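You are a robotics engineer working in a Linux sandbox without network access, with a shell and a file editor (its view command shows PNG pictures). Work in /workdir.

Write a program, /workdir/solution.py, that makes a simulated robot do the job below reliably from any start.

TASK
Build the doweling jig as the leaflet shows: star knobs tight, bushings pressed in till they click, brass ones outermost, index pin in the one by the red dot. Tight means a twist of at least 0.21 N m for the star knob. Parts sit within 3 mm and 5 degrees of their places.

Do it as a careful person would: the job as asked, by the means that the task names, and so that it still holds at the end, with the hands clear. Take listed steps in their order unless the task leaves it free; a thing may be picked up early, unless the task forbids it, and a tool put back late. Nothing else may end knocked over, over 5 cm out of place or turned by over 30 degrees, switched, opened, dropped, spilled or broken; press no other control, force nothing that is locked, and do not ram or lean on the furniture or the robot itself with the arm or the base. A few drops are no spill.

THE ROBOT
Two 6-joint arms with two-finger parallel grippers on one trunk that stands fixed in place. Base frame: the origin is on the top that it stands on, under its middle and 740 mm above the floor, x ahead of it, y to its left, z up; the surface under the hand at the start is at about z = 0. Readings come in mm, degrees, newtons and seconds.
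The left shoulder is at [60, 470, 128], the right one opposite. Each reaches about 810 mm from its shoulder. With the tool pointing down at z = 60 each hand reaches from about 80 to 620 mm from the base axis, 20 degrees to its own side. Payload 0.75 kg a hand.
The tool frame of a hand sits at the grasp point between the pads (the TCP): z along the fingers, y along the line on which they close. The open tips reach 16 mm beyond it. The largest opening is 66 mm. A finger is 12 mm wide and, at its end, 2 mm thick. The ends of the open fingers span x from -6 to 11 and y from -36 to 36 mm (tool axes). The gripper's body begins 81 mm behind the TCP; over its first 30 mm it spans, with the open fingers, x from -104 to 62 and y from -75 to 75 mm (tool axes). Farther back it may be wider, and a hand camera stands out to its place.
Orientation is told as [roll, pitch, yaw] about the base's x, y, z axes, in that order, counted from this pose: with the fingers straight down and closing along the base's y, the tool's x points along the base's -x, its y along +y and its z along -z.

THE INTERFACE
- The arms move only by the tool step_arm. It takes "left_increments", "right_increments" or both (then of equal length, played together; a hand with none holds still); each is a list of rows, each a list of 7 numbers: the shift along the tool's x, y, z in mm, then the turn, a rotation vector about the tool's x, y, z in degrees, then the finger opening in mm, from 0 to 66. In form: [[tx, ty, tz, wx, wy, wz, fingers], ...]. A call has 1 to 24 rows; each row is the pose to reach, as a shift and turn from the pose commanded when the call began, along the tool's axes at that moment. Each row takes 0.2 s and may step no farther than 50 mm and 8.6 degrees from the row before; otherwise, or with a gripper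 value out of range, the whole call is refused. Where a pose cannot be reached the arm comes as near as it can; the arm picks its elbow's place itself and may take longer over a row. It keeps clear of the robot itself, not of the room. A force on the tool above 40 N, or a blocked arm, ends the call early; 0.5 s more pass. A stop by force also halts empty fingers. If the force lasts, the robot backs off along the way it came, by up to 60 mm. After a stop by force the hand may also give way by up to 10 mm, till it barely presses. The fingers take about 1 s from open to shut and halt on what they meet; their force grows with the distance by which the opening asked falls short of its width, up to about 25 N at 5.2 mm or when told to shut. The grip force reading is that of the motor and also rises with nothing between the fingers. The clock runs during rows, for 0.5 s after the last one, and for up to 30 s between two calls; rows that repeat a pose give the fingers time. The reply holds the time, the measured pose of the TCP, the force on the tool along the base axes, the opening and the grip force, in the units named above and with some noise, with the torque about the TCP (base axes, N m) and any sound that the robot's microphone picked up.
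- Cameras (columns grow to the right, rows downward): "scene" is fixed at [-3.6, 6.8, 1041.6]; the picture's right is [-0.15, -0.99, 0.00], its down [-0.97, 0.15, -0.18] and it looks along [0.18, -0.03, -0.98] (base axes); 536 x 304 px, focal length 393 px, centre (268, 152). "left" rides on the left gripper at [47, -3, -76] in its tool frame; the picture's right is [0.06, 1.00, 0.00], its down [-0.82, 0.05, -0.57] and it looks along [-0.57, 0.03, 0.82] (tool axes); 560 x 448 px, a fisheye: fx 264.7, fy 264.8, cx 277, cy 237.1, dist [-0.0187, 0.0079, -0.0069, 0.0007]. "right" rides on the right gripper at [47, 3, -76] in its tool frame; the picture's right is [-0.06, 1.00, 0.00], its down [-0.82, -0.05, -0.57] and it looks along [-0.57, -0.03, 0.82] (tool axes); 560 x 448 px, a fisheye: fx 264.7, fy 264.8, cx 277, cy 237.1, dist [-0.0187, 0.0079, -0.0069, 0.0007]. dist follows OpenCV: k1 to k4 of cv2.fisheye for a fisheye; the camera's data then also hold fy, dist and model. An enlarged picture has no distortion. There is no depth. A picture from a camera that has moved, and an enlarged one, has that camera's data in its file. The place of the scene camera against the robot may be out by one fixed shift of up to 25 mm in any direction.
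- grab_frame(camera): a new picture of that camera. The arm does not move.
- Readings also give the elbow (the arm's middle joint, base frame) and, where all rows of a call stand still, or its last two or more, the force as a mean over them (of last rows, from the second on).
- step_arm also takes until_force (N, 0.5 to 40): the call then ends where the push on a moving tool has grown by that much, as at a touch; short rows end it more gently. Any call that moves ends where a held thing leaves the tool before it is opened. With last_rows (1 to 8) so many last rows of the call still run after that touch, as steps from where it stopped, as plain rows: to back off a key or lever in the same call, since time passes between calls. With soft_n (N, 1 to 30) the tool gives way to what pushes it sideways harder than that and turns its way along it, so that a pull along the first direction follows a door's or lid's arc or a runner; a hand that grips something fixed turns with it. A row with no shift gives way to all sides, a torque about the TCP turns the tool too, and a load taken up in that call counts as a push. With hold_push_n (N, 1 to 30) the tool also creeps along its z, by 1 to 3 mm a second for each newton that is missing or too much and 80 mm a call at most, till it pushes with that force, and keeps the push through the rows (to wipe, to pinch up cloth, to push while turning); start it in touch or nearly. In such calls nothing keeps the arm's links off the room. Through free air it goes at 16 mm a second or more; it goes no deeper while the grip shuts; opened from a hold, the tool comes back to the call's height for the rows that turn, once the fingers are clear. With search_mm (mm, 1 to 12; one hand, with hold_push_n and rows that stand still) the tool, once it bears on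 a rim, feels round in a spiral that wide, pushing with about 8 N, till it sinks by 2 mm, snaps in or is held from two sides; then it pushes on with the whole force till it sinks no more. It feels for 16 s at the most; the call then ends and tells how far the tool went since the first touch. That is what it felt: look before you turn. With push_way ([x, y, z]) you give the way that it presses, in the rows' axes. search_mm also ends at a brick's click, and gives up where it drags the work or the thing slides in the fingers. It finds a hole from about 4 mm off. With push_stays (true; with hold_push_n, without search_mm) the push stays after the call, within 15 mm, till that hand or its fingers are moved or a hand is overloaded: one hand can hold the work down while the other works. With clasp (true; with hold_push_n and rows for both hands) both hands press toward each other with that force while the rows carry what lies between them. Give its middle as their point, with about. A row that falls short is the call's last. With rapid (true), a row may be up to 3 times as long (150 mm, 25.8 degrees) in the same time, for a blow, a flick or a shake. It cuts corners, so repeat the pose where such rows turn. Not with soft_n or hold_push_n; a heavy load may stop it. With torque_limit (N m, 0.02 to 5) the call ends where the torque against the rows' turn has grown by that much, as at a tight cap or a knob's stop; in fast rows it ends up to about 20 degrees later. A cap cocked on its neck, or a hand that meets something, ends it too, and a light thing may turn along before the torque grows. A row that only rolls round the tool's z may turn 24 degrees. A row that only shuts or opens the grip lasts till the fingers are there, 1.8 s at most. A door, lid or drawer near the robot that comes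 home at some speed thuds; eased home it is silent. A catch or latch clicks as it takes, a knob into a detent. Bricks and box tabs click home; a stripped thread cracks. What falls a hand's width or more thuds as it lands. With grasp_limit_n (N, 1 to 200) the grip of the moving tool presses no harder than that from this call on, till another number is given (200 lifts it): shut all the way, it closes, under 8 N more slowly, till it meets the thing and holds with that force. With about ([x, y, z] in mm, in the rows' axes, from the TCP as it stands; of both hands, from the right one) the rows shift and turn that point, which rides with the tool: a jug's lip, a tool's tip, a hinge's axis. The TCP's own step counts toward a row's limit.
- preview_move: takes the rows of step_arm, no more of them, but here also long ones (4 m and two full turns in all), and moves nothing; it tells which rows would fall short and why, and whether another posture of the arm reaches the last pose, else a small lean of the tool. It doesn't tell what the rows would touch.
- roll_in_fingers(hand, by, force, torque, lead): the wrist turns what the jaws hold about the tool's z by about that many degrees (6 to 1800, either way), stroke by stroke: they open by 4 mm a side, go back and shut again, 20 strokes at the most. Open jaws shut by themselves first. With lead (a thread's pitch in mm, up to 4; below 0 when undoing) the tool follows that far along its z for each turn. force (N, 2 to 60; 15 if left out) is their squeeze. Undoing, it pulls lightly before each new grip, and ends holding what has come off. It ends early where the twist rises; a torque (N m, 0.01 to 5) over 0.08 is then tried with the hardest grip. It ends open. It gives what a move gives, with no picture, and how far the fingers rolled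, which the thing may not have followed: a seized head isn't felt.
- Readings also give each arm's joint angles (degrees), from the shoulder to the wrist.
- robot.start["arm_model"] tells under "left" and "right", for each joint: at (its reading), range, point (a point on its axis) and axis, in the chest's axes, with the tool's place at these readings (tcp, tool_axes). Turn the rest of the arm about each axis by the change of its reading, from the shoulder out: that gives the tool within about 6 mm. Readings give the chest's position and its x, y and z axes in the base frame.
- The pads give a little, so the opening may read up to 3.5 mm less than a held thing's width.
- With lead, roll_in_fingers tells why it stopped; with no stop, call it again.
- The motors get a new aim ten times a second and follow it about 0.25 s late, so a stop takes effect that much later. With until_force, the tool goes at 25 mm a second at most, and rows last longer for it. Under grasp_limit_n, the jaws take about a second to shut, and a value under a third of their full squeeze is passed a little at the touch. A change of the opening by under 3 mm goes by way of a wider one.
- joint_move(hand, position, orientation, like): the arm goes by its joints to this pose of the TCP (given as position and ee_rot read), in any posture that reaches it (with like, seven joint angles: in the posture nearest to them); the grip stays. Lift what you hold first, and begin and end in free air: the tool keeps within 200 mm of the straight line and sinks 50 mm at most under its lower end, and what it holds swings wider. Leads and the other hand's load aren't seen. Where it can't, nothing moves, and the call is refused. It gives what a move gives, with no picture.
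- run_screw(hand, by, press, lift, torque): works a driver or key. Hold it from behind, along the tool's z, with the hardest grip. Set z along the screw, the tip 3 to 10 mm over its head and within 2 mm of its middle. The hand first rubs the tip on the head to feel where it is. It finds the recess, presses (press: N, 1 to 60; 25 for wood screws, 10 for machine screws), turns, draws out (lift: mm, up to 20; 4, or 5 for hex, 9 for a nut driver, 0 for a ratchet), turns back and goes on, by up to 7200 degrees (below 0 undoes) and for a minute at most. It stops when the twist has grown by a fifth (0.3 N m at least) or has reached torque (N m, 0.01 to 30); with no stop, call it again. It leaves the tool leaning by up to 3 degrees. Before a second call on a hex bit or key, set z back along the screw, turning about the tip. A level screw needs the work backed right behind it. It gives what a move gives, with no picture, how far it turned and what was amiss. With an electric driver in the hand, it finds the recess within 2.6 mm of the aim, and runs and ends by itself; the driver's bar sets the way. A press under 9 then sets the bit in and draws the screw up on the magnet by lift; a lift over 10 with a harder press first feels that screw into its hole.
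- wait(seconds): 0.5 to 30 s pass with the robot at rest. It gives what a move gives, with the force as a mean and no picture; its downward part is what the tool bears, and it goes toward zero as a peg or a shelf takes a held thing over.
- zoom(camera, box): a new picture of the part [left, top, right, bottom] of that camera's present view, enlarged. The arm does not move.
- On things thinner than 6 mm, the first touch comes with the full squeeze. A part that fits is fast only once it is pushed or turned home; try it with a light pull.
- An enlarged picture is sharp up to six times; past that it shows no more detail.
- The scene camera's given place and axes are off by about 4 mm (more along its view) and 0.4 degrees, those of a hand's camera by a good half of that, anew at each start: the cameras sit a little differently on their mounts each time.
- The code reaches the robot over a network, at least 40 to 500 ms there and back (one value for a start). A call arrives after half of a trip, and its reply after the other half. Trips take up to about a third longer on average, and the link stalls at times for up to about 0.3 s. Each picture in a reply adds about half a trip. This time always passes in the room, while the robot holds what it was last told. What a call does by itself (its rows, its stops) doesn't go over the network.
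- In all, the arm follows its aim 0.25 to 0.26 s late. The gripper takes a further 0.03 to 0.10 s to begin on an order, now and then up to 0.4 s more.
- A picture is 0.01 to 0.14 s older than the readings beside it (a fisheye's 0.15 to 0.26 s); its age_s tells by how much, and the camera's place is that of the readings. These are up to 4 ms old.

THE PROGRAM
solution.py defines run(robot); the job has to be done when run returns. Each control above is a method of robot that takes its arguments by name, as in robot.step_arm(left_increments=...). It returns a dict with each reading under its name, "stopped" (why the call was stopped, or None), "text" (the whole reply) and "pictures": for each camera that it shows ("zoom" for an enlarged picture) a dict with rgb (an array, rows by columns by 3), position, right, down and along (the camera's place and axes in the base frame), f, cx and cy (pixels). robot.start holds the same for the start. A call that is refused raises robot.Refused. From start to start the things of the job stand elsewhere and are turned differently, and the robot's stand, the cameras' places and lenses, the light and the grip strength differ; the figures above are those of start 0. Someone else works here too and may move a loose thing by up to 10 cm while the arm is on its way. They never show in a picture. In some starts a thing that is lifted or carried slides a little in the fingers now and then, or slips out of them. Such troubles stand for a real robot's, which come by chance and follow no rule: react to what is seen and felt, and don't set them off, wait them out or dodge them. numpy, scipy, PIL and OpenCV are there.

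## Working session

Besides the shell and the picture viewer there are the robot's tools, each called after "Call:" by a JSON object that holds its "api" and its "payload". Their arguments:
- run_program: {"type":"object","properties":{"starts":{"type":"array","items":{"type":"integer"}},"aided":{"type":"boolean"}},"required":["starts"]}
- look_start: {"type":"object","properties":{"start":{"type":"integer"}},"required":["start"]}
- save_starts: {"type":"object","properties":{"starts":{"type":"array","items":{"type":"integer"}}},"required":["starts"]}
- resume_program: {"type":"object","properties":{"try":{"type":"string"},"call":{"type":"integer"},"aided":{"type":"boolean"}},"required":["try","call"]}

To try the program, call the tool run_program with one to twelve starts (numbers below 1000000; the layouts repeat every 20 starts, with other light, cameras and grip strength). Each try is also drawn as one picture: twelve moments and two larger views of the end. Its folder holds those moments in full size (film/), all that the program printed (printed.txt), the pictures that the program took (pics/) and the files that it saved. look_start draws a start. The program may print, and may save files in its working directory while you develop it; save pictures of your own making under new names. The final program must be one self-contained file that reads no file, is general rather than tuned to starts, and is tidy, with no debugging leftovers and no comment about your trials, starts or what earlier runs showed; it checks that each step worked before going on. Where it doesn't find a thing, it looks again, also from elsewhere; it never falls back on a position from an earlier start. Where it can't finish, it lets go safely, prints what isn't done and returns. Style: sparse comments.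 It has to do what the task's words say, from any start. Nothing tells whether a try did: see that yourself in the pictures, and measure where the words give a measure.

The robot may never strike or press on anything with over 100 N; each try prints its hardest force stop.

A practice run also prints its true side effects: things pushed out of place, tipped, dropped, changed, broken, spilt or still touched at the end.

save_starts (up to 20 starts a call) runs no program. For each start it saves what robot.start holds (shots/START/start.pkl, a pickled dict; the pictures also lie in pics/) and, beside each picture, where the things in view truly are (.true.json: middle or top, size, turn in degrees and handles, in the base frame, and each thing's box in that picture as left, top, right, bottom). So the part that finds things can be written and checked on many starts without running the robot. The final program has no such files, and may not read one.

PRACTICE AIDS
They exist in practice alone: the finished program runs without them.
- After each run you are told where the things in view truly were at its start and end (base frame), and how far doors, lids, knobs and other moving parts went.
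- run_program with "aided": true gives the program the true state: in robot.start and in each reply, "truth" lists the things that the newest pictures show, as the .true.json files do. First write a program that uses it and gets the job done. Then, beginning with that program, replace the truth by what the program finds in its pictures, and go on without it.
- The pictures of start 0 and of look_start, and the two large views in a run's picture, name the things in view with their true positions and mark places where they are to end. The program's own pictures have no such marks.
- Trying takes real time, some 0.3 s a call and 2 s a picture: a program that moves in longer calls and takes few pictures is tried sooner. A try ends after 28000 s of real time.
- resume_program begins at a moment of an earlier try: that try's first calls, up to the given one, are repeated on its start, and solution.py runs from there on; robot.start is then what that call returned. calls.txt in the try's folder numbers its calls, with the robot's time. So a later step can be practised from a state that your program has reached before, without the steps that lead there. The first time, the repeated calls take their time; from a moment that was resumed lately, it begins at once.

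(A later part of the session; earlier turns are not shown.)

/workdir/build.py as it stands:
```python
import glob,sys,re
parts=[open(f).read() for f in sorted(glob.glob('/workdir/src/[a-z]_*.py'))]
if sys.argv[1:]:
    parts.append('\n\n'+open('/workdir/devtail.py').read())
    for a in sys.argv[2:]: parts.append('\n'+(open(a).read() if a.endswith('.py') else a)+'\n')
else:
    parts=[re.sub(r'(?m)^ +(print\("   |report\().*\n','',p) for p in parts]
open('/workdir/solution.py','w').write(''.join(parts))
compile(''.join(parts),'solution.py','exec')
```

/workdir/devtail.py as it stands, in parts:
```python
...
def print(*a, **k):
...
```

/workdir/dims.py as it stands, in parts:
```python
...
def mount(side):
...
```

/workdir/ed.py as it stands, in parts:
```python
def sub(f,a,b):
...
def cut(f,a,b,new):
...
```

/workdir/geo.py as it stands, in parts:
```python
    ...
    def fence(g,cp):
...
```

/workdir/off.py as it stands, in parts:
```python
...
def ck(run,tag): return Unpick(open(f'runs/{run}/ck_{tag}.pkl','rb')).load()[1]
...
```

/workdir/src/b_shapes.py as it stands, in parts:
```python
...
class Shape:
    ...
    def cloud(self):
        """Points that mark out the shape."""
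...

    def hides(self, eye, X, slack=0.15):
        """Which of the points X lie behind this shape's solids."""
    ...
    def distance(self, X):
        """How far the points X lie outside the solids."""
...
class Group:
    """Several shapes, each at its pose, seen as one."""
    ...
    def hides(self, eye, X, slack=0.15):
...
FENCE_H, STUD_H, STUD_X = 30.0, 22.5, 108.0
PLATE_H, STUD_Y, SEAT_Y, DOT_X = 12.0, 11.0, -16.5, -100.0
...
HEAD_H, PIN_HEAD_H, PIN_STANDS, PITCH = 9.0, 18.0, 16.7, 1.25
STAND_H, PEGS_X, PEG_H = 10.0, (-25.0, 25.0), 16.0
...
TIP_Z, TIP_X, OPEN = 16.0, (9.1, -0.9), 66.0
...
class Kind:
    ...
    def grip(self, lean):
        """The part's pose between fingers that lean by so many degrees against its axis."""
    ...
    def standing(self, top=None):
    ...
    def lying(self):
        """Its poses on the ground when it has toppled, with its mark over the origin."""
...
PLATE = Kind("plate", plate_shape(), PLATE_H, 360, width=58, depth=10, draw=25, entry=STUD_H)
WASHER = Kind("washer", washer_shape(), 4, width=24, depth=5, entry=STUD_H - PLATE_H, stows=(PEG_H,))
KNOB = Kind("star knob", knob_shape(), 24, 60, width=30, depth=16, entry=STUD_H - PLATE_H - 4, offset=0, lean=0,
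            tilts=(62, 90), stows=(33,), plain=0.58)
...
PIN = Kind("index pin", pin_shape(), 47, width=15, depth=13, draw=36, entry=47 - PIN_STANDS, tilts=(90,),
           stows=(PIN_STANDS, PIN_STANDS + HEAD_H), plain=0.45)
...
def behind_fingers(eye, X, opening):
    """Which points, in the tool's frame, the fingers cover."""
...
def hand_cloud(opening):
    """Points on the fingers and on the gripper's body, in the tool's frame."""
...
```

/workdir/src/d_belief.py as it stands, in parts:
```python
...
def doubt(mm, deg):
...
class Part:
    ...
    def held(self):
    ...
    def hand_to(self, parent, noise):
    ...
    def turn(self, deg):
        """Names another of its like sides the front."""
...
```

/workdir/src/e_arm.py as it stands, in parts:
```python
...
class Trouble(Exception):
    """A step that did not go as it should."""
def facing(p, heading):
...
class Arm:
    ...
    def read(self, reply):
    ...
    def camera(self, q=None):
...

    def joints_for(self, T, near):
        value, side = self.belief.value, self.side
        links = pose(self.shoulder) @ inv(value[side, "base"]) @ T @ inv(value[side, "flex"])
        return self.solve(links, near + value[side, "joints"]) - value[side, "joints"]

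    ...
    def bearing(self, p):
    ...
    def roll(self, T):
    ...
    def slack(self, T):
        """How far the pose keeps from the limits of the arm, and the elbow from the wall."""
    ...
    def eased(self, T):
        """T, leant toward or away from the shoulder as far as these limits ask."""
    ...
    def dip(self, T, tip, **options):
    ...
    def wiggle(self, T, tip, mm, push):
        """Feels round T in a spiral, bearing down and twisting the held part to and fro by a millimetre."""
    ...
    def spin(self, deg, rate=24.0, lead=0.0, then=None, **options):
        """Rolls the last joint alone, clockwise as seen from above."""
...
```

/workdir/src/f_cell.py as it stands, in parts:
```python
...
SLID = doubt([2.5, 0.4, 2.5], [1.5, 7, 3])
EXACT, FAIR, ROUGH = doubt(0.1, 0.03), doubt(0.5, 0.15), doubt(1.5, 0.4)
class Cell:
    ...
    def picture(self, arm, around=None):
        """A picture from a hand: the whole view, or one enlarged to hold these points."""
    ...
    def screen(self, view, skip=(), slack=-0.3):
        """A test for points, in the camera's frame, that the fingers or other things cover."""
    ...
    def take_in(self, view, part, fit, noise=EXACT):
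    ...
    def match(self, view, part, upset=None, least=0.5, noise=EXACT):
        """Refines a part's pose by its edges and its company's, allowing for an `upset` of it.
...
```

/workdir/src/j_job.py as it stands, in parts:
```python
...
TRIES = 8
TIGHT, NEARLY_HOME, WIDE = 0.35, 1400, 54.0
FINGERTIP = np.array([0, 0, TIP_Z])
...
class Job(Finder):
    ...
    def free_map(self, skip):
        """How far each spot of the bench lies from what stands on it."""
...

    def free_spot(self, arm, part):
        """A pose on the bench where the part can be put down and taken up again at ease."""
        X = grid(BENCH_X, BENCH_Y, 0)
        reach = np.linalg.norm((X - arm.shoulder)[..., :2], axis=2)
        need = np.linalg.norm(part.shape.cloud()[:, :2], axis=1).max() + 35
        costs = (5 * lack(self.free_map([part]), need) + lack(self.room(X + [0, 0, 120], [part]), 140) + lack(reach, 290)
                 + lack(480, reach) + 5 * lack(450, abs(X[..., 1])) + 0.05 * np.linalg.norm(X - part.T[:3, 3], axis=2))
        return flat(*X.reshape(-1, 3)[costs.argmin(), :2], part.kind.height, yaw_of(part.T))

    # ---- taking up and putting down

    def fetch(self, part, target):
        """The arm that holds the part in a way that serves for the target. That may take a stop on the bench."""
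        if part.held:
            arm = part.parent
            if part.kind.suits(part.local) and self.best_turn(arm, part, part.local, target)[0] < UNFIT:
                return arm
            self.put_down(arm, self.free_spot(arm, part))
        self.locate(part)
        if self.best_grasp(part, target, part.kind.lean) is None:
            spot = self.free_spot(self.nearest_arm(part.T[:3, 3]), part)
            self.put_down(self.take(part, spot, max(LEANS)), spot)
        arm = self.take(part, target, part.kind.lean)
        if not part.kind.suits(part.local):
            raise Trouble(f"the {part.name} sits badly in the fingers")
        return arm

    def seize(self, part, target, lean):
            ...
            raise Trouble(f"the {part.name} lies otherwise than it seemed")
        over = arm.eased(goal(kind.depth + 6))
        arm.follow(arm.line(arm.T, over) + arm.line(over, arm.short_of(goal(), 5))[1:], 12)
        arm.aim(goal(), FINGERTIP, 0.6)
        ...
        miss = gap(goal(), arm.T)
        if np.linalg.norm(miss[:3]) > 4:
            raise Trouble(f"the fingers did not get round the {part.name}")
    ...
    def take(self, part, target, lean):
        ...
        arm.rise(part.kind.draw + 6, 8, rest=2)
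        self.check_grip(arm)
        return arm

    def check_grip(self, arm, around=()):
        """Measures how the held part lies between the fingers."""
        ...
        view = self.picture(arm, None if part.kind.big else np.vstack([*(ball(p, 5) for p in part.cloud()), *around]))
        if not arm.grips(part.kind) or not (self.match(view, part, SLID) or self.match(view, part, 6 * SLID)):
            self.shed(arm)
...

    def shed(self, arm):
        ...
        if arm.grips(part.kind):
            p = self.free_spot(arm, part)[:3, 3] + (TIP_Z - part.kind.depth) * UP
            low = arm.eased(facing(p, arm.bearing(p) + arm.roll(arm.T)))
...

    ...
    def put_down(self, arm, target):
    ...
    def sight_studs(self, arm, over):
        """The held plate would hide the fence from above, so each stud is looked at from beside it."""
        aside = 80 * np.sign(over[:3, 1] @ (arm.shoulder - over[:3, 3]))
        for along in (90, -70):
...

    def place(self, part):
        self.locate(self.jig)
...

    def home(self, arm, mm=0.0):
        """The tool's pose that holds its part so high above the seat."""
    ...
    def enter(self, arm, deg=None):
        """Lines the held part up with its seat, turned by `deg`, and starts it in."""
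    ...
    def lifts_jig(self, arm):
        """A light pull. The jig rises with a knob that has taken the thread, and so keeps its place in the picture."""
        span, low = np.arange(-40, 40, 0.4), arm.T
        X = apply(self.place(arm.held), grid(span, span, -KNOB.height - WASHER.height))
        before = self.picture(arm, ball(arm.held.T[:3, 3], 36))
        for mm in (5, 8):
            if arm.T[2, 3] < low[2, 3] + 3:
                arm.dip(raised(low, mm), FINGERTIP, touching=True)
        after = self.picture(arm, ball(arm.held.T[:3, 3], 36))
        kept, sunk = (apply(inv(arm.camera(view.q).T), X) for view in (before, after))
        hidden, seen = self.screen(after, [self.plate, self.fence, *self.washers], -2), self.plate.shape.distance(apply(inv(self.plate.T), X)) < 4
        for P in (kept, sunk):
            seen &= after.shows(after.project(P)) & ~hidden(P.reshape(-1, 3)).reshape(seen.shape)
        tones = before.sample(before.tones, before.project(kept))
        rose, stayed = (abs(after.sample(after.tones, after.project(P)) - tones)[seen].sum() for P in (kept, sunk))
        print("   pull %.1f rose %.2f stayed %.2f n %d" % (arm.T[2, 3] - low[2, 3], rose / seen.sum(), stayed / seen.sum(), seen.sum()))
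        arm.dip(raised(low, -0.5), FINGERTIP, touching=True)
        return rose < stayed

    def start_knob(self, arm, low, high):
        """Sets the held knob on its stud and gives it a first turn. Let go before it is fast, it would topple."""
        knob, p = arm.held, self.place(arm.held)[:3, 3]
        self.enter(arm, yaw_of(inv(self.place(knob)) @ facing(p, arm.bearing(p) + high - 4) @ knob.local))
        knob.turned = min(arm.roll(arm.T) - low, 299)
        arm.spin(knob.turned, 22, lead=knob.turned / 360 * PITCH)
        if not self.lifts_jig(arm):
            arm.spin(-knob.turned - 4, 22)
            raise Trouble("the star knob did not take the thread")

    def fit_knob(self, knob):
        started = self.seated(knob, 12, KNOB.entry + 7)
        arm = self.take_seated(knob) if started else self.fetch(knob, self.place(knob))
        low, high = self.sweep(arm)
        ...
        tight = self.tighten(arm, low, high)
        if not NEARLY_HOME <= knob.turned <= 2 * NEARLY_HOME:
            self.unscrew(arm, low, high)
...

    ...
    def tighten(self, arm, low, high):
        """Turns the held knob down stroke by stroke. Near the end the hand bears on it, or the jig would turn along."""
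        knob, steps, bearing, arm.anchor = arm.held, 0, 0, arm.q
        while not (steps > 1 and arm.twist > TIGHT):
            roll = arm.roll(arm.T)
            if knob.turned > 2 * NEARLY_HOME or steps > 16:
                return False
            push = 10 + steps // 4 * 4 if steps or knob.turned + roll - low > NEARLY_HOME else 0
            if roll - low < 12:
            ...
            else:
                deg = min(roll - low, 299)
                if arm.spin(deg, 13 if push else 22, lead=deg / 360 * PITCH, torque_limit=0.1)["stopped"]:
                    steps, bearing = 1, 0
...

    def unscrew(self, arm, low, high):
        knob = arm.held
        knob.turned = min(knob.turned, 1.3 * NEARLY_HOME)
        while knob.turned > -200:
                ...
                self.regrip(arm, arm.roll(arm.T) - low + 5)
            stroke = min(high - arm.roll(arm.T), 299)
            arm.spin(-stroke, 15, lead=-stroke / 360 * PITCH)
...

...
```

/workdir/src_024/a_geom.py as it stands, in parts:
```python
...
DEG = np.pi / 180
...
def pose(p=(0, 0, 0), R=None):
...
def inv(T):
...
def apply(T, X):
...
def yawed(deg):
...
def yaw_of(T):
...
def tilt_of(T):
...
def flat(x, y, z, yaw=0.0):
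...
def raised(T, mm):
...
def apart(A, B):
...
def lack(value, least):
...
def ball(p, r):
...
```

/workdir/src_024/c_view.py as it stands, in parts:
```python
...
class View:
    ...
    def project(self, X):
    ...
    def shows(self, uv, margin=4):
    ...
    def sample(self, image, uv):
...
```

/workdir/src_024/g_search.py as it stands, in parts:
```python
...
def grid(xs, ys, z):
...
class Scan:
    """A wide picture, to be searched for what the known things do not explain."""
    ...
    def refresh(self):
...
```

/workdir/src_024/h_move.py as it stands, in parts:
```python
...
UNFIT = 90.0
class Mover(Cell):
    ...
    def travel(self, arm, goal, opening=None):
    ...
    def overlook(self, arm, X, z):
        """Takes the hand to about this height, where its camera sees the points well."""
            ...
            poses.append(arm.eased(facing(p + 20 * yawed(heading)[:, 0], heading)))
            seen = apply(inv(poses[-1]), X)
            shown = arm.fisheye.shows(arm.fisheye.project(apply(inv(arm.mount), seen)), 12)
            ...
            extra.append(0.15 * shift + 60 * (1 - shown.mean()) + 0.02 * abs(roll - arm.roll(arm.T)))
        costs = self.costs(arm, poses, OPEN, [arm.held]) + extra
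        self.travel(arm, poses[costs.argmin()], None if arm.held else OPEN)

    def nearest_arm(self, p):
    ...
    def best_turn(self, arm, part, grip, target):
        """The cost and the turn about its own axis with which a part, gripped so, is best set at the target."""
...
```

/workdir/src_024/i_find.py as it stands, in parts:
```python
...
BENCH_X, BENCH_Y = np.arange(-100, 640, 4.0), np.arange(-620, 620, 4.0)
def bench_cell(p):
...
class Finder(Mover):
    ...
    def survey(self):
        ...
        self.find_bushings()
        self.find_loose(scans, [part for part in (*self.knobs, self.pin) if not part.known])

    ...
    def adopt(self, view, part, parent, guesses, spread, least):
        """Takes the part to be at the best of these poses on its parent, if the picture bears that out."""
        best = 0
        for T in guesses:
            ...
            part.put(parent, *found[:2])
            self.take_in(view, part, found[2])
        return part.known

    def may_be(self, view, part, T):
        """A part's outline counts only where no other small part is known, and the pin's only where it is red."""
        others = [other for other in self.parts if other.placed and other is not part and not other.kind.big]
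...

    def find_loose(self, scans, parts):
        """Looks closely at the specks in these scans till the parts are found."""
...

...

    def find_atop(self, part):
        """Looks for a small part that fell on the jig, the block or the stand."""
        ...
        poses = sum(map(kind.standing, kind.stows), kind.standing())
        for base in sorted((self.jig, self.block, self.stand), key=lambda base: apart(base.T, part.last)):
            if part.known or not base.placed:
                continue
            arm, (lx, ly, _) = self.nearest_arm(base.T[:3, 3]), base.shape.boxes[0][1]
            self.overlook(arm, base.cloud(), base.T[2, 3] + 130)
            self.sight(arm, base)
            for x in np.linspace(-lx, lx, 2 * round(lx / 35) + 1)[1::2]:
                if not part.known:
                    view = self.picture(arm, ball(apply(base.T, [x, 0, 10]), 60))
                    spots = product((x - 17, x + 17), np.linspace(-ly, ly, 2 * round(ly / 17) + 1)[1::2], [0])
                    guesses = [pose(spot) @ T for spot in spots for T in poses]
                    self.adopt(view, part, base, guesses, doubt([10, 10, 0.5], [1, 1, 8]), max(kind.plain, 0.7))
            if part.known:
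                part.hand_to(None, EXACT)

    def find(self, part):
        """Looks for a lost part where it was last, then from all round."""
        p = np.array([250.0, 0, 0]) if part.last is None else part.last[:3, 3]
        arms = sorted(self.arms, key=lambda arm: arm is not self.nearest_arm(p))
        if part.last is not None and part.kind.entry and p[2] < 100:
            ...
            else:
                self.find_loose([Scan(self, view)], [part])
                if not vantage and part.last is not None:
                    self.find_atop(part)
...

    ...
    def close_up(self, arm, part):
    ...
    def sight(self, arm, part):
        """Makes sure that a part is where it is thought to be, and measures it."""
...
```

View /workdir/view/a.png

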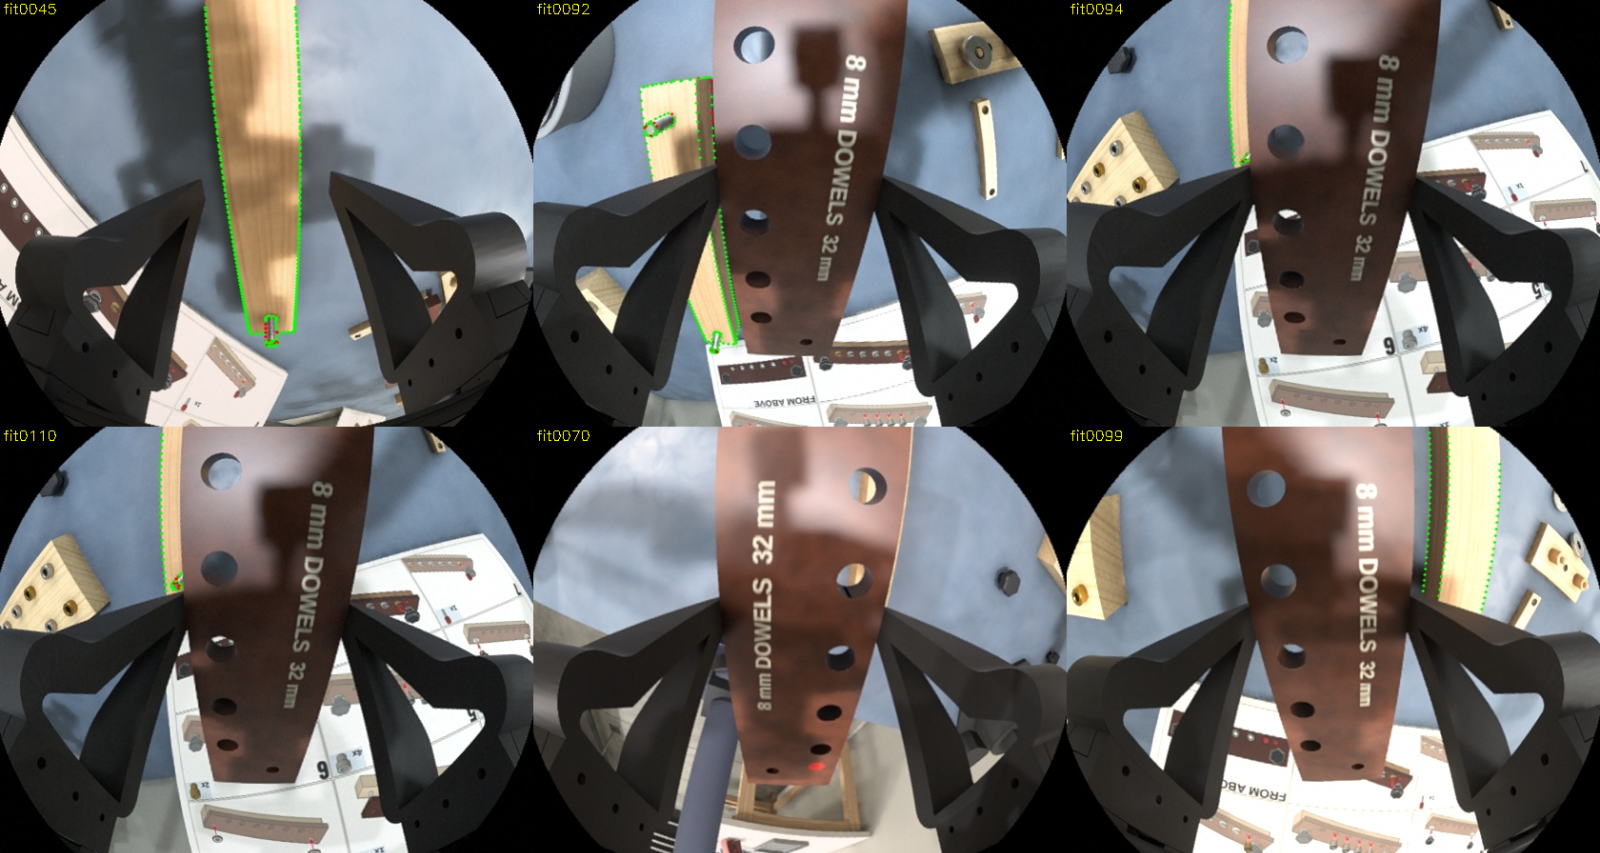

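```bash
cd /workdir; cp -r src src_029; cat ed.py; cat x_drop.py; cat > e8.py <<'E'
from ed import *
# what a camera would show
sub('e','''    def joints_for(self, T, near):''','''    def shown(self, T, X):
        """The share of the points that the hand's camera would show with the tool at T."""
        X, eye = apply(inv(T), X), self.mount[:3, 3]
        shown = self.fisheye.shows(self.fisheye.project(apply(inv(self.mount), X)), 12)
        if self.held:
            shown &= ~Group([(self.held.shape, self.held.local)]).hides(eye, X, -2)
        return (shown & ~behind_fingers(eye, X, self.opening if self.held else OPEN)).mean()

    def joints_for(self, T, near):''')
cut('h','''            seen = apply(inv(poses[-1]), X)''','''        costs = self.costs(arm, poses, OPEN, [arm.held]) + extra''','''            extra.append(0.15 * shift + 60 * (1 - arm.shown(poses[-1], X)) + 0.02 * abs(roll - arm.roll(arm.T)))
''')
cut('j','''        aside = 80 * np.sign''','''    def place(self, part):''','''        shifts = product(range(-150, 121, 30), (-110, -80, 80, 110), (0, -40, -80))
        poses = [arm.eased(over @ pose(shift)) for shift in shifts]
        X = np.vstack([hand_cloud(OPEN), apply(arm.held.local, PLATE.shape.cloud())])
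        room = self.room(np.array([apply(T, X) for T in poses]), [arm.held]).min(1)
        costs = 8 * lack(room, 12) + [3 * tilt_of(inv(over) @ T) + 5 * lack(arm.slack(T), 0) for T in poses]
        for x in (STUD_X, -STUD_X):
            end = apply(self.fence.T, ball([x, 0, 0], 22))
            far = np.linalg.norm([apply(T, arm.mount[:3, 3]) - end[0] for T in poses], axis=1)
            k = np.argmin(costs + 0.2 * far + [90 * (1 - arm.shown(T, end)) + 0.05 * apart(T, arm.T) for T in poses])
            print("   stud view", (inv(over) @ poses[k])[:3, 3], "shown %.2f far %.0f cost %.0f" % (arm.shown(poses[k], end), far[k], costs[k]))
            self.travel(arm, poses[k])
            self.sight(arm, self.fence)

''')
# grips that have tipped
sub('j','''(self.match(view, part, SLID) or self.match(view, part, 6 * SLID))''','''(self.match(view, part, SLID, 0.7) or self.match(view, part, 6 * SLID))''')
sub('j','''                self.check_grip(arm)
                arm.wiggle(self.home(arm, low), foot, mm, 3)''','''                self.check_grip(arm)
                if tilt_of(inv(self.place(part)) @ part.T) > 8:
                    break
                arm.wiggle(self.home(arm, low), foot, mm, 3)''')
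sub('j','''        if np.linalg.norm(miss[:3]) > 4:''','''        if np.linalg.norm(miss[:2]) > 4 or miss[2] < -4:''')
# relay
cut('j','''    def free_spot(self, arm, part):''','''    # ---- taking up and putting down''','''    def free_spot(self, part, arms):
        """A pose on the bench where these arms can put the part down and take it up again at ease."""
        X = grid(BENCH_X, BENCH_Y, 0)
        reach = np.array([np.linalg.norm((X - arm.shoulder)[..., :2], axis=2) for arm in arms])
        need = np.linalg.norm(part.shape.cloud()[:, :2], axis=1).max() + 35
        costs = (5 * lack(self.free_map([part]), need) + lack(self.room(X + [0, 0, 120], [part]), 140)
                 + (lack(reach, 290) + lack(480, reach) + 5 * lack(560, reach)).sum(0)
                 + 5 * lack(450, abs(X[..., 1])) + 0.05 * np.linalg.norm(X - part.T[:3, 3], axis=2))
        return flat(*X.reshape(-1, 3)[costs.argmin(), :2], part.kind.height, yaw_of(part.T))

    def stopover(self, arm, part, target):
        """Where an arm should put a part for it to be taken on to the target, if need be by the other arm."""
        alone = self.best_turn(arm, part, part.kind.grip(0), target)[0] < UNFIT
        return self.free_spot(part, [arm] if alone else self.arms)

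''')
sub('j','''            self.put_down(arm, self.free_spot(arm, part))''','''            self.put_down(arm, self.stopover(arm, part, target))''')
sub('j','''spot = self.free_spot(self.nearest_arm(part.T[:3, 3]), part)''','''spot = self.stopover(self.nearest_arm(part.T[:3, 3]), part, target)''')
sub('j','''p = self.free_spot(arm, part)[:3, 3]''','''p = self.free_spot(part, [arm])[:3, 3]''')
# knobs
sub('j','''TIGHT, NEARLY_HOME, WIDE = 0.35, 1400, 54.0''','''TIGHT, WIDE, STROKE = 0.35, 54.0, 299.0
FULL_TURN = 360 * (KNOB.entry - 0.5) / PITCH''')
cut('j','''        span, low = np.arange(-40, 40, 0.4), arm.T''','''    def fit_knob(self, knob):''','''        span, low = np.arange(-40, 40, 0.4), arm.T
        X = apply(self.place(arm.held), grid(span, span, -KNOB.height - WASHER.height))
        before = self.picture(arm, ball(arm.held.T[:3, 3], 36))
        for mm in (5, 8, 11):
            if arm.T[2, 3] < low[2, 3] + 3:
                arm.dip(raised(low, mm), FINGERTIP, touching=True)
        after = self.picture(arm, ball(arm.held.T[:3, 3], 36))
        kept, sunk = (apply(inv(arm.camera(view.q).T), X) for view in (before, after))
        hidden = self.screen(after, [self.plate, self.fence, *self.washers], -2)
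        seen = self.plate.shape.distance(apply(inv(self.plate.T), X)) < 4
        for P in (kept, sunk):
            seen &= after.shows(after.project(P)) & ~hidden(P.reshape(-1, 3)).reshape(seen.shape)
        tones = before.sample(before.tones, before.project(kept))
        rose, stayed = (abs(after.sample(after.tones, after.project(P)) - tones)[seen].sum() for P in (kept, sunk))
        print("   pull %.1f rose %.2f stayed %.2f n %d" % (arm.T[2, 3] - low[2, 3], rose / seen.sum(), stayed / seen.sum(), seen.sum()))
        return rose < stayed

    def start_knob(self, arm, low, high):
        """Sets the held knob on its stud and gives it a first turn. Let go before it is fast, it would topple."""
        knob, p = arm.held, self.place(arm.held)[:3, 3]
        self.enter(arm, yaw_of(inv(self.place(knob)) @ facing(p, arm.bearing(p) + high - 4) @ knob.local))
        knob.turned = min(arm.roll(arm.T) - low, STROKE)
        arm.spin(knob.turned, 22, lead=knob.turned / 360 * PITCH)
        down = raised(arm.T, -0.5)
        if not self.lifts_jig(arm):
            arm.spin(-knob.turned - 4, 22)
            raise Trouble("the star knob did not take the thread")
        arm.dip(down, FINGERTIP, touching=True)

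''')
sub('j','''if not NEARLY_HOME <= knob.turned <= 2 * NEARLY_HOME:''','''if not 0.8 <= knob.turned / FULL_TURN <= 1.6:''')
sub('j','''        """Turns the held knob down stroke by stroke. Near the end the hand bears on it, or the jig would turn along."""''',
 '''        """Turns the held knob down in strokes. Near the end the hand slows and bears on it, or the jig would turn along."""''')
sub('j','''            roll = arm.roll(arm.T)
            if knob.turned > 2 * NEARLY_HOME or steps > 16:
                return False
            push = 10 + steps // 4 * 4 if steps or knob.turned + roll - low > NEARLY_HOME else 0''','''            roll, free = arm.roll(arm.T), FULL_TURN - 90 - knob.turned
            if knob.turned > 1.6 * FULL_TURN or steps > 16:
                return False
            push = 14 + steps // 4 * 3 if steps or free < 12 else 0''')
sub('j','''                deg = min(roll - low, 299)
                if arm.spin(deg, 13 if push else 22, lead=deg / 360 * PITCH, torque_limit=0.1)["stopped"]:''','''                most, rate, limit = (110, 5, 0.07) if push else (min(free, STROKE), 22, 0.1)
                deg = min(roll - low, most)
                if arm.spin(deg, rate, lead=deg / 360 * PITCH, torque_limit=limit)["stopped"]:''')
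sub('j','''min(knob.turned, 1.3 * NEARLY_HOME)''','''min(knob.turned, FULL_TURN + 90)''')
sub('j','''stroke = min(high - arm.roll(arm.T), 299)''','''stroke = min(high - arm.roll(arm.T), STROKE)''')
# searching
sub('b','''entry=STUD_H - PLATE_H, stows=(PEG_H,))''','''entry=STUD_H - PLATE_H, tilts=(30,), stows=(PEG_H,))''')
sub('i','''            self.take_in(view, part, found[2])
        return part.known''','''            self.take_in(view, part, found[2])
        if best and part.last is not None and not part.kind.big:
            self.overlook(view.arm, part.cloud(), part.T[2, 3] + 55)
            part.known = bool(self.match(self.close_up(view.arm, part), part, least=part.kind.plain - 0.08))
        return part.known''')
sub('i','''        """Takes the part to be at the best of these poses on its parent, if the picture bears that out."""''',
'''        """Takes the part to be at the best of these poses on its parent, if the picture bears that out.
        A small part that was lost may lie in many ways, so it has to pass a second, closer look."""''')
cut('i','''    def find_loose(self, scans, parts):''','''    def find_atop(self, part):''','''    def find_loose(self, scans, parts, tried):
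        """Looks closely at the likeliest specks in these scans, but for those already tried, till the parts are found."""
        def merit(speck):
            near = any(part.last is not None and apart(part.last, pose(speck[1])) < 125 for part in parts)
            return speck[0] + 0.15 * near - 0.2 * wooden[bench_cell(speck[1])]
        for scan in scans:
            scan.refresh()
        enough, wooden = len(tried) + 4 + len(parts), ndimage.binary_dilation(self.clutter, iterations=5)
        specks = [speck for scan in scans for speck in scan.specks() if -50 < speck[1][0] < 560 and abs(speck[1][1]) < 560]
        for _, p, hue, eye in sorted(specks, key=merit, reverse=True):
            wanted = [part for part in parts if not part.known and (part.kind is PIN) == (hue == "red")]
            if not wanted or len(tried) >= enough:
                continue
            part, kind, arm, guesses = wanted[0], wanted[0].kind, self.nearest_arm(p), []
            for T in kind.standing() + kind.lying() * (part.last is not None):
                mark = apply(T, kind.mark)
                guesses.append(pose(eye + (p - eye) * (mark - eye)[2] / (p - eye)[2] - mark) @ T)
            p = apply(guesses[-1], kind.mark)
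            if self.room(p) < 3 or any(np.linalg.norm((p - other)[:2]) < 18 for other in tried):
                continue
            if hue != "yellow" or (part in self.brass and not wooden[bench_cell(p)]):
                tried.append(p)
                self.overlook(arm, ball(p, 30), 150)
                view = self.picture(arm, np.vstack([ball(apply(T, kind.mark), 42) for T in guesses]))
                self.adopt(view, part, None, guesses, doubt([9, 9, 0.5], [2.5, 2.5, 8]), 0.55 if part.last is None else kind.plain)

    def find_near(self, part):
        """Looks for a part that stuck, perhaps askew, near where it was last."""
        kind, arm, X = part.kind, self.nearest_arm(part.last[:3, 3]), apply(part.last, part.shape.cloud())
        self.overlook(arm, X, part.last[2, 3] + 110)
        view = self.picture(arm, np.vstack([ball(p, 20) for p in X]))
        guesses = [raised(part.last, -mm) for mm in (0, 15, 30) if part.last[2, 3] - mm > kind.height - 3]
        if not kind.big:
            foot = pose([0, 0, -kind.height])
            guesses += [raised(part.last, 5) @ foot @ pose(R=turn(20 * DEG * yawed(deg)[0])) @ inv(foot) for deg in range(0, 360, 60)]
        spread = doubt([3, 3, 6], [5, 4, 2] if kind.big else [8, 8, 8])
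        self.adopt(view, part, None, guesses, spread, max(kind.plain, 0.6 + 0.18 * kind.big))

''')
cut('i','''            if part.known or not base.placed:
                continue
            arm, (lx''','''    def find(self, part):''','''            arm, (lx, ly, _) = self.nearest_arm(base.T[:3, 3]), base.shape.boxes[0][1]
            for x in np.linspace(-lx, lx, 2 * round(lx / 35) + 1)[1::2]:
                X = ball(apply(base.T, [x, 0, 10]), 60)
                self.overlook(arm, X, base.T[2, 3] + 130)
                self.sight(arm, base)
                spots = product((x - 17, x + 17), np.linspace(-ly, ly, 2 * round(ly / 17) + 1)[1::2], [0])
                guesses = [pose(spot) @ T for spot in spots for T in poses]
                if self.adopt(self.picture(arm, X), part, base, guesses, doubt([10, 10, 0.5], [1, 1, 8]), max(kind.plain, 0.7)):
                    return part.hand_to(None, EXACT)

''')
sub('i','''        for base in sorted((self.jig, self.block, self.stand), key=lambda base: apart(base.T, part.last)):''',
'''        bases = [base for base in (self.jig, self.block, self.stand) if base.placed]
        for base in sorted(bases, key=lambda base: apart(base.T, part.last)):''')
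sub('i','''self.find_loose(scans, [part for part in (*self.knobs, self.pin) if not part.known])''','''self.find_loose(scans, [part for part in (*self.knobs, self.pin) if not part.known], [])''')
sub('i','''                self.find_loose([Scan(self, view)], [part])
                if not vantage and part.last is not None:''','''                self.find_loose([Scan(self, view)], [part], tried)
                if not (vantage or part.known or part.last is None):''')
sub('i','''        arms = sorted(self.arms, key=lambda arm: arm is not self.nearest_arm(p))''','''        arms, tried = sorted(self.arms, key=lambda arm: arm is not self.nearest_arm(p)), []''')
E
python e8.py && python build.py && python lint.py
```

```text
def sub(f,a,b):
    f=[x for x in __import__('glob').glob('/workdir/src/%s_*.py'%f)][0] if len(f)==1 else f
    s=open(f).read(); assert s.count(a)==1,(f,a[:70],s.count(a)); open(f,'w').write(s.replace(a,b))
def cut(f,a,b,new):
    f=[x for x in __import__('glob').glob('/workdir/src/%s_*.py'%f)][0] if len(f)==1 else f
    s=open(f).read(); assert s.count(a)==1,(f,a,s.count(a)); i=s.index(a); j=s.index(b,i+1) if b else len(s); open(f,'w').write(s[:i]+new+s[j:])
def _run(robot):
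    job=Job(robot); job.survey()
    spots=[(330,-60),(150,100),(380,60),(120,-40),(250,130),(400,-120),(60,130),(300,200),(150,-120),(230,-100),(420,170)]
    for k,(part,spot) in enumerate(zip([job.pin,*job.steel,*job.brass,*job.knobs,*job.washers],spots)):
        try:
            tgt=flat(*spot,part.kind.height)
            arm=job.fetch(part,tgt)
            deg=job.best_turn(arm,part,part.local,tgt)[1]
            G=raised(tgt@flat(0,0,0,deg)@inv(part.local),84)
            job.travel(arm,pose([0,np.sign(arm.shoulder[1])*90,0])@G)
            v=(30,20,10)[k%3]; n=6
            d=(inv(arm.T)[:3,:3]@[0,-np.sign(arm.shoulder[1]),0])
            rows=[[*(d*v*(i+1)),0,0,0,0 if i<1 else part.kind.width+5] for i in range(n)]
            r=job.call('step_arm',**{arm.side+'_increments':np.array(rows).tolist()}); arm.asked=rows[-1][-1]; arm.forget_command()
            arm.held=None; part.lose()
            print(part.name,v,arm.T[:3,3])
        except Trouble as t: print(t); job.recover()
    checkpoint(job,'end')
    for arm in job.arms:
        for v in VANTAGES[1:4]: job.vantage(arm,*v)
unused global run
unused def force
unused def __matmul__
unused def run
2073 lines, longest 134
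```

```bash
cd /workdir; ls runs/029_start165/ck_* runs/029_start168/ck_* | sed 's/runs.029_start//' | tr '\n' ' '; cat > /tmp/q.py <<'E'
exec(open('/workdir/off.py').read())
import time
for run,tag in (('029_start165','104_r'),('029_start168','70_r')):
    j=ck(run,tag); j.fence.known=True
    arm=j.plate.parent
    j.travel=lambda *a,**k:None; j.sight=lambda *a,**k:None
    t=time.time(); j.sight_studs(arm,j.home(arm,PLATE.entry+24)); print(time.time()-t)
E
python /tmp/q.py
```

```text
165/ck_0.pkl 165/ck_104_r.pkl 165/ck_121.pkl 165/ck_141.pkl 165/ck_160.pkl 165/ck_237.pkl 165/ck_43.pkl 165/ck_48_r.pkl 165/ck_55_r.pkl 165/ck_63_r.pkl 165/ck_80.pkl 168/ck_0.pkl 168/ck_109.pkl 168/ck_112_r.pkl 168/ck_212_r.pkl 168/ck_345_r.pkl 168/ck_41.pkl 168/ck_477_r.pkl 168/ck_56.pkl 168/ck_608_r.pkl 168/ck_70_r.pkl 168/ck_736_r.pkl 168/ck_80_r.pkl 168/ck_860_r.pkl    stud view [120. 110.   0.] shown 1.00 far 338 cost 0
   stud view [ 60. 110.   0.] shown 1.00 far 171 cost 0
0.3366076946258545
   stud view [  60. -110.   -0.] shown 1.00 far 176 cost 0
   stud view [  90. -110.   -0.] shown 1.00 far 279 cost 0
0.4165050983428955
```

```bash
cd /workdir; cat > /tmp/q.py <<'E'
exec(open('/workdir/off.py').read())
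np.set_printoptions(precision=1)
for run,tag in (('029_start165','104_r'),('029_start168','70_r')):
    j=ck(run,tag); j.fence.known=True
    arm=j.plate.parent; over=j.home(arm,PLATE.entry+24)
    X = np.vstack([hand_cloud(OPEN), apply(arm.held.local, PLATE.shape.cloud())])
    ends=[apply(j.fence.T, ball([x, 0, 0], 22)) for x in (108,-108)]
    for y in (-110,-80,80,110):
        for z in (0,-40):
            row=''
            for x in range(-180,121,30):
                T=arm.eased(over@pose([x,y,z])); c=8*lack(j.room(apply(T,X),[arm.held]).min(),12)+3*tilt_of(inv(over)@T)
                row+=' %d:%d/%d c%-3d'%(x,6*arm.shown(T,ends[0]),6*arm.shown(T,ends[1]),c)
            print(y,z,row)
E
python /tmp/q.py
```

```text
-110 0  -180:0/0 c272 -150:0/0 c119 -120:4/0 c71  -90:6/0 c53  -60:2/0 c35  -30:0/0 c20  0:0/0 c8   30:1/3 c241 60:2/6 c327 90:4/6 c246 120:6/5 c242
-110 -40  -180:0/0 c141 -150:0/0 c101 -120:4/0 c83  -90:6/0 c65  -60:5/0 c47  -30:1/0 c29  0:0/1 c14  30:1/6 c119 60:2/6 c224 90:5/6 c191 120:6/6 c221
-80 0  -180:0/0 c232 -150:3/0 c74  -120:6/0 c56  -90:5/0 c35  -60:1/0 c17  -30:1/0 c0   0:2/1 c5   30:4/5 c242 60:6/6 c291 90:6/6 c333 120:6/5 c344
-80 -40  -180:0/0 c104 -150:3/0 c83  -120:6/0 c65  -90:6/0 c47  -60:3/0 c29  -30:0/0 c11  0:1/2 c7   30:4/5 c114 60:5/5 c229 90:5/5 c214 120:5/5 c235
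80 0  -180:3/0 c356 -150:5/0 c376 -120:5/0 c334 -90:3/0 c330 -60:0/0 c324 -30:1/0 c122 0:3/0 c0   30:4/4 c0   60:5/5 c0   90:5/5 c0   120:5/4 c0  
80 -40  -180:0/0 c363 -150:2/0 c339 -120:4/0 c332 -90:3/0 c315 -60:1/0 c200 -30:1/0 c0   0:2/1 c0   30:3/3 c0   60:4/4 c0   90:4/4 c0   120:4/4 c0  
110 0  -180:3/0 c366 -150:6/0 c385 -120:6/0 c333 -90:5/0 c320 -60:1/0 c326 -30:0/0 c212 0:0/0 c10  30:1/3 c0   60:3/6 c0   90:5/6 c0   120:6/5 c0  
110 -40  -180:5/0 c350 -150:6/0 c334 -120:6/0 c333 -90:6/0 c332 -60:3/0 c290 -30:0/0 c88  0:0/1 c0   30:1/5 c0   60:4/6 c0   90:5/6 c0   120:6/6 c0  
-110 0  -180:0/5 c330 -150:0/6 c296 -120:0/6 c345 -90:0/5 c361 -60:0/1 c315 -30:0/0 c77  0:1/1 c0   30:4/3 c0   60:6/5 c0   90:6/6 c0   120:5/6 c0  
-110 -40  -180:0/6 c222 -150:0/6 c249 -120:0/6 c245 -90:0/5 c212 -60:0/1 c150 -30:0/0 c71  0:2/1 c0   30:6/4 c0   60:6/5 c0   90:6/6 c0   120:6/6 c0  
-80 0  -180:0/5 c240 -150:0/5 c225 -120:0/5 c203 -90:0/3 c185 -60:0/0 c151 -30:0/2 c4   0:1/4 c0   30:4/5 c0   60:5/5 c0   90:5/5 c0   120:4/5 c0  
-80 -40  -180:0/2 c239 -150:0/2 c226 -120:0/2 c202 -90:0/2 c184 -60:0/0 c81  -30:0/1 c3   0:1/1 c0   30:2/2 c0   60:2/2 c0   90:2/2 c0   120:2/2 c0  
80 0  -180:0/0 c80  -150:0/3 c74  -120:0/6 c68  -90:0/4 c62  -60:0/0 c59  -30:0/0 c56  0:0/0 c53  30:1/1 c53  60:3/2 c53  90:6/4 c56  120:4/5 c140
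80 -40  -180:0/0 c92  -150:0/3 c83  -120:0/6 c77  -90:0/6 c71  -60:0/2 c68  -30:0/0 c65  0:0/0 c65  30:3/0 c62  60:6/1 c65  90:6/3 c65  120:5/4 c68 
110 0  -180:0/0 c107 -150:0/0 c98  -120:0/1 c92  -90:0/2 c86  -60:0/0 c83  -30:0/0 c80  0:0/0 c80  30:0/0 c77  60:0/0 c80  90:3/0 c80  120:2/2 c220
110 -40  -180:0/0 c116 -150:0/0 c107 -120:0/2 c101 -90:0/4 c98  -60:0/2 c92  -30:0/0 c89  0:0/0 c89  30:0/0 c89  60:0/0 c89  90:3/0 c89  120:4/0 c101
```

```bash
cd /workdir; cat > e9.py <<'E'
from ed import *
cut('j','''        """The held plate would hide the fence from above''','''    def place(self, part):''','''        """The held plate would hide the fence from above, so the studs are looked at from two places beside it."""
        shifts = product(range(-120, 121, 30), (-110, -80, 80, 110), (0, -40, -80))
        poses = [arm.eased(over @ pose(shift)) for shift in shifts]
        X = np.vstack([hand_cloud(OPEN), apply(arm.held.local, PLATE.shape.cloud())])
        ends = apply(self.fence.T, np.vstack([ball([x, 0, 0], 22) for x in (STUD_X, -STUD_X)]))
        costs = 8 * lack(self.room(np.array([apply(T, X) for T in poses]), [arm.held]).min(1), 12)
        costs += [150 * (1 - arm.shown(T, ends)) + 0.3 * np.linalg.norm((T - over)[:3, 3]) + 3 * tilt_of(inv(over) @ T)
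                  + 5 * lack(arm.slack(T), 0) for T in poses]
        for _ in range(2):
            best = poses[costs.argmin()]
            print("   stud view", (inv(over) @ best)[:3, 3], "shown %.2f cost %.0f" % (arm.shown(best, ends), costs.min()))
            self.travel(arm, best)
            self.sight(arm, self.fence)
            costs += [lack(apart(T, best), 40) for T in poses]

''')
E
python e9.py; cat > /tmp/q.py <<'E'
exec(open('/workdir/off.py').read())
import time
for run,tag in (('029_start165','104_r'),('029_start168','70_r')):
    j=ck(run,tag); j.fence.known=True
    arm=j.plate.parent
    j.travel=lambda *a,**k:None; j.sight=lambda *a,**k:None
    t=time.time(); j.sight_studs(arm,j.home(arm,PLATE.entry+24)); print(time.time()-t)
E
python /tmp/q.py; python build.py dev
```

```text
   stud view [120. 110. -40.] shown 1.00 cost 50
   stud view [60. 80.  0.] shown 0.83 cost 55
0.21968865394592285
   stud view [  90. -110.   -0.] shown 1.00 cost 43
   stud view [ 60. -80.  -0.] shown 0.83 cost 55
0.31214046478271484
```

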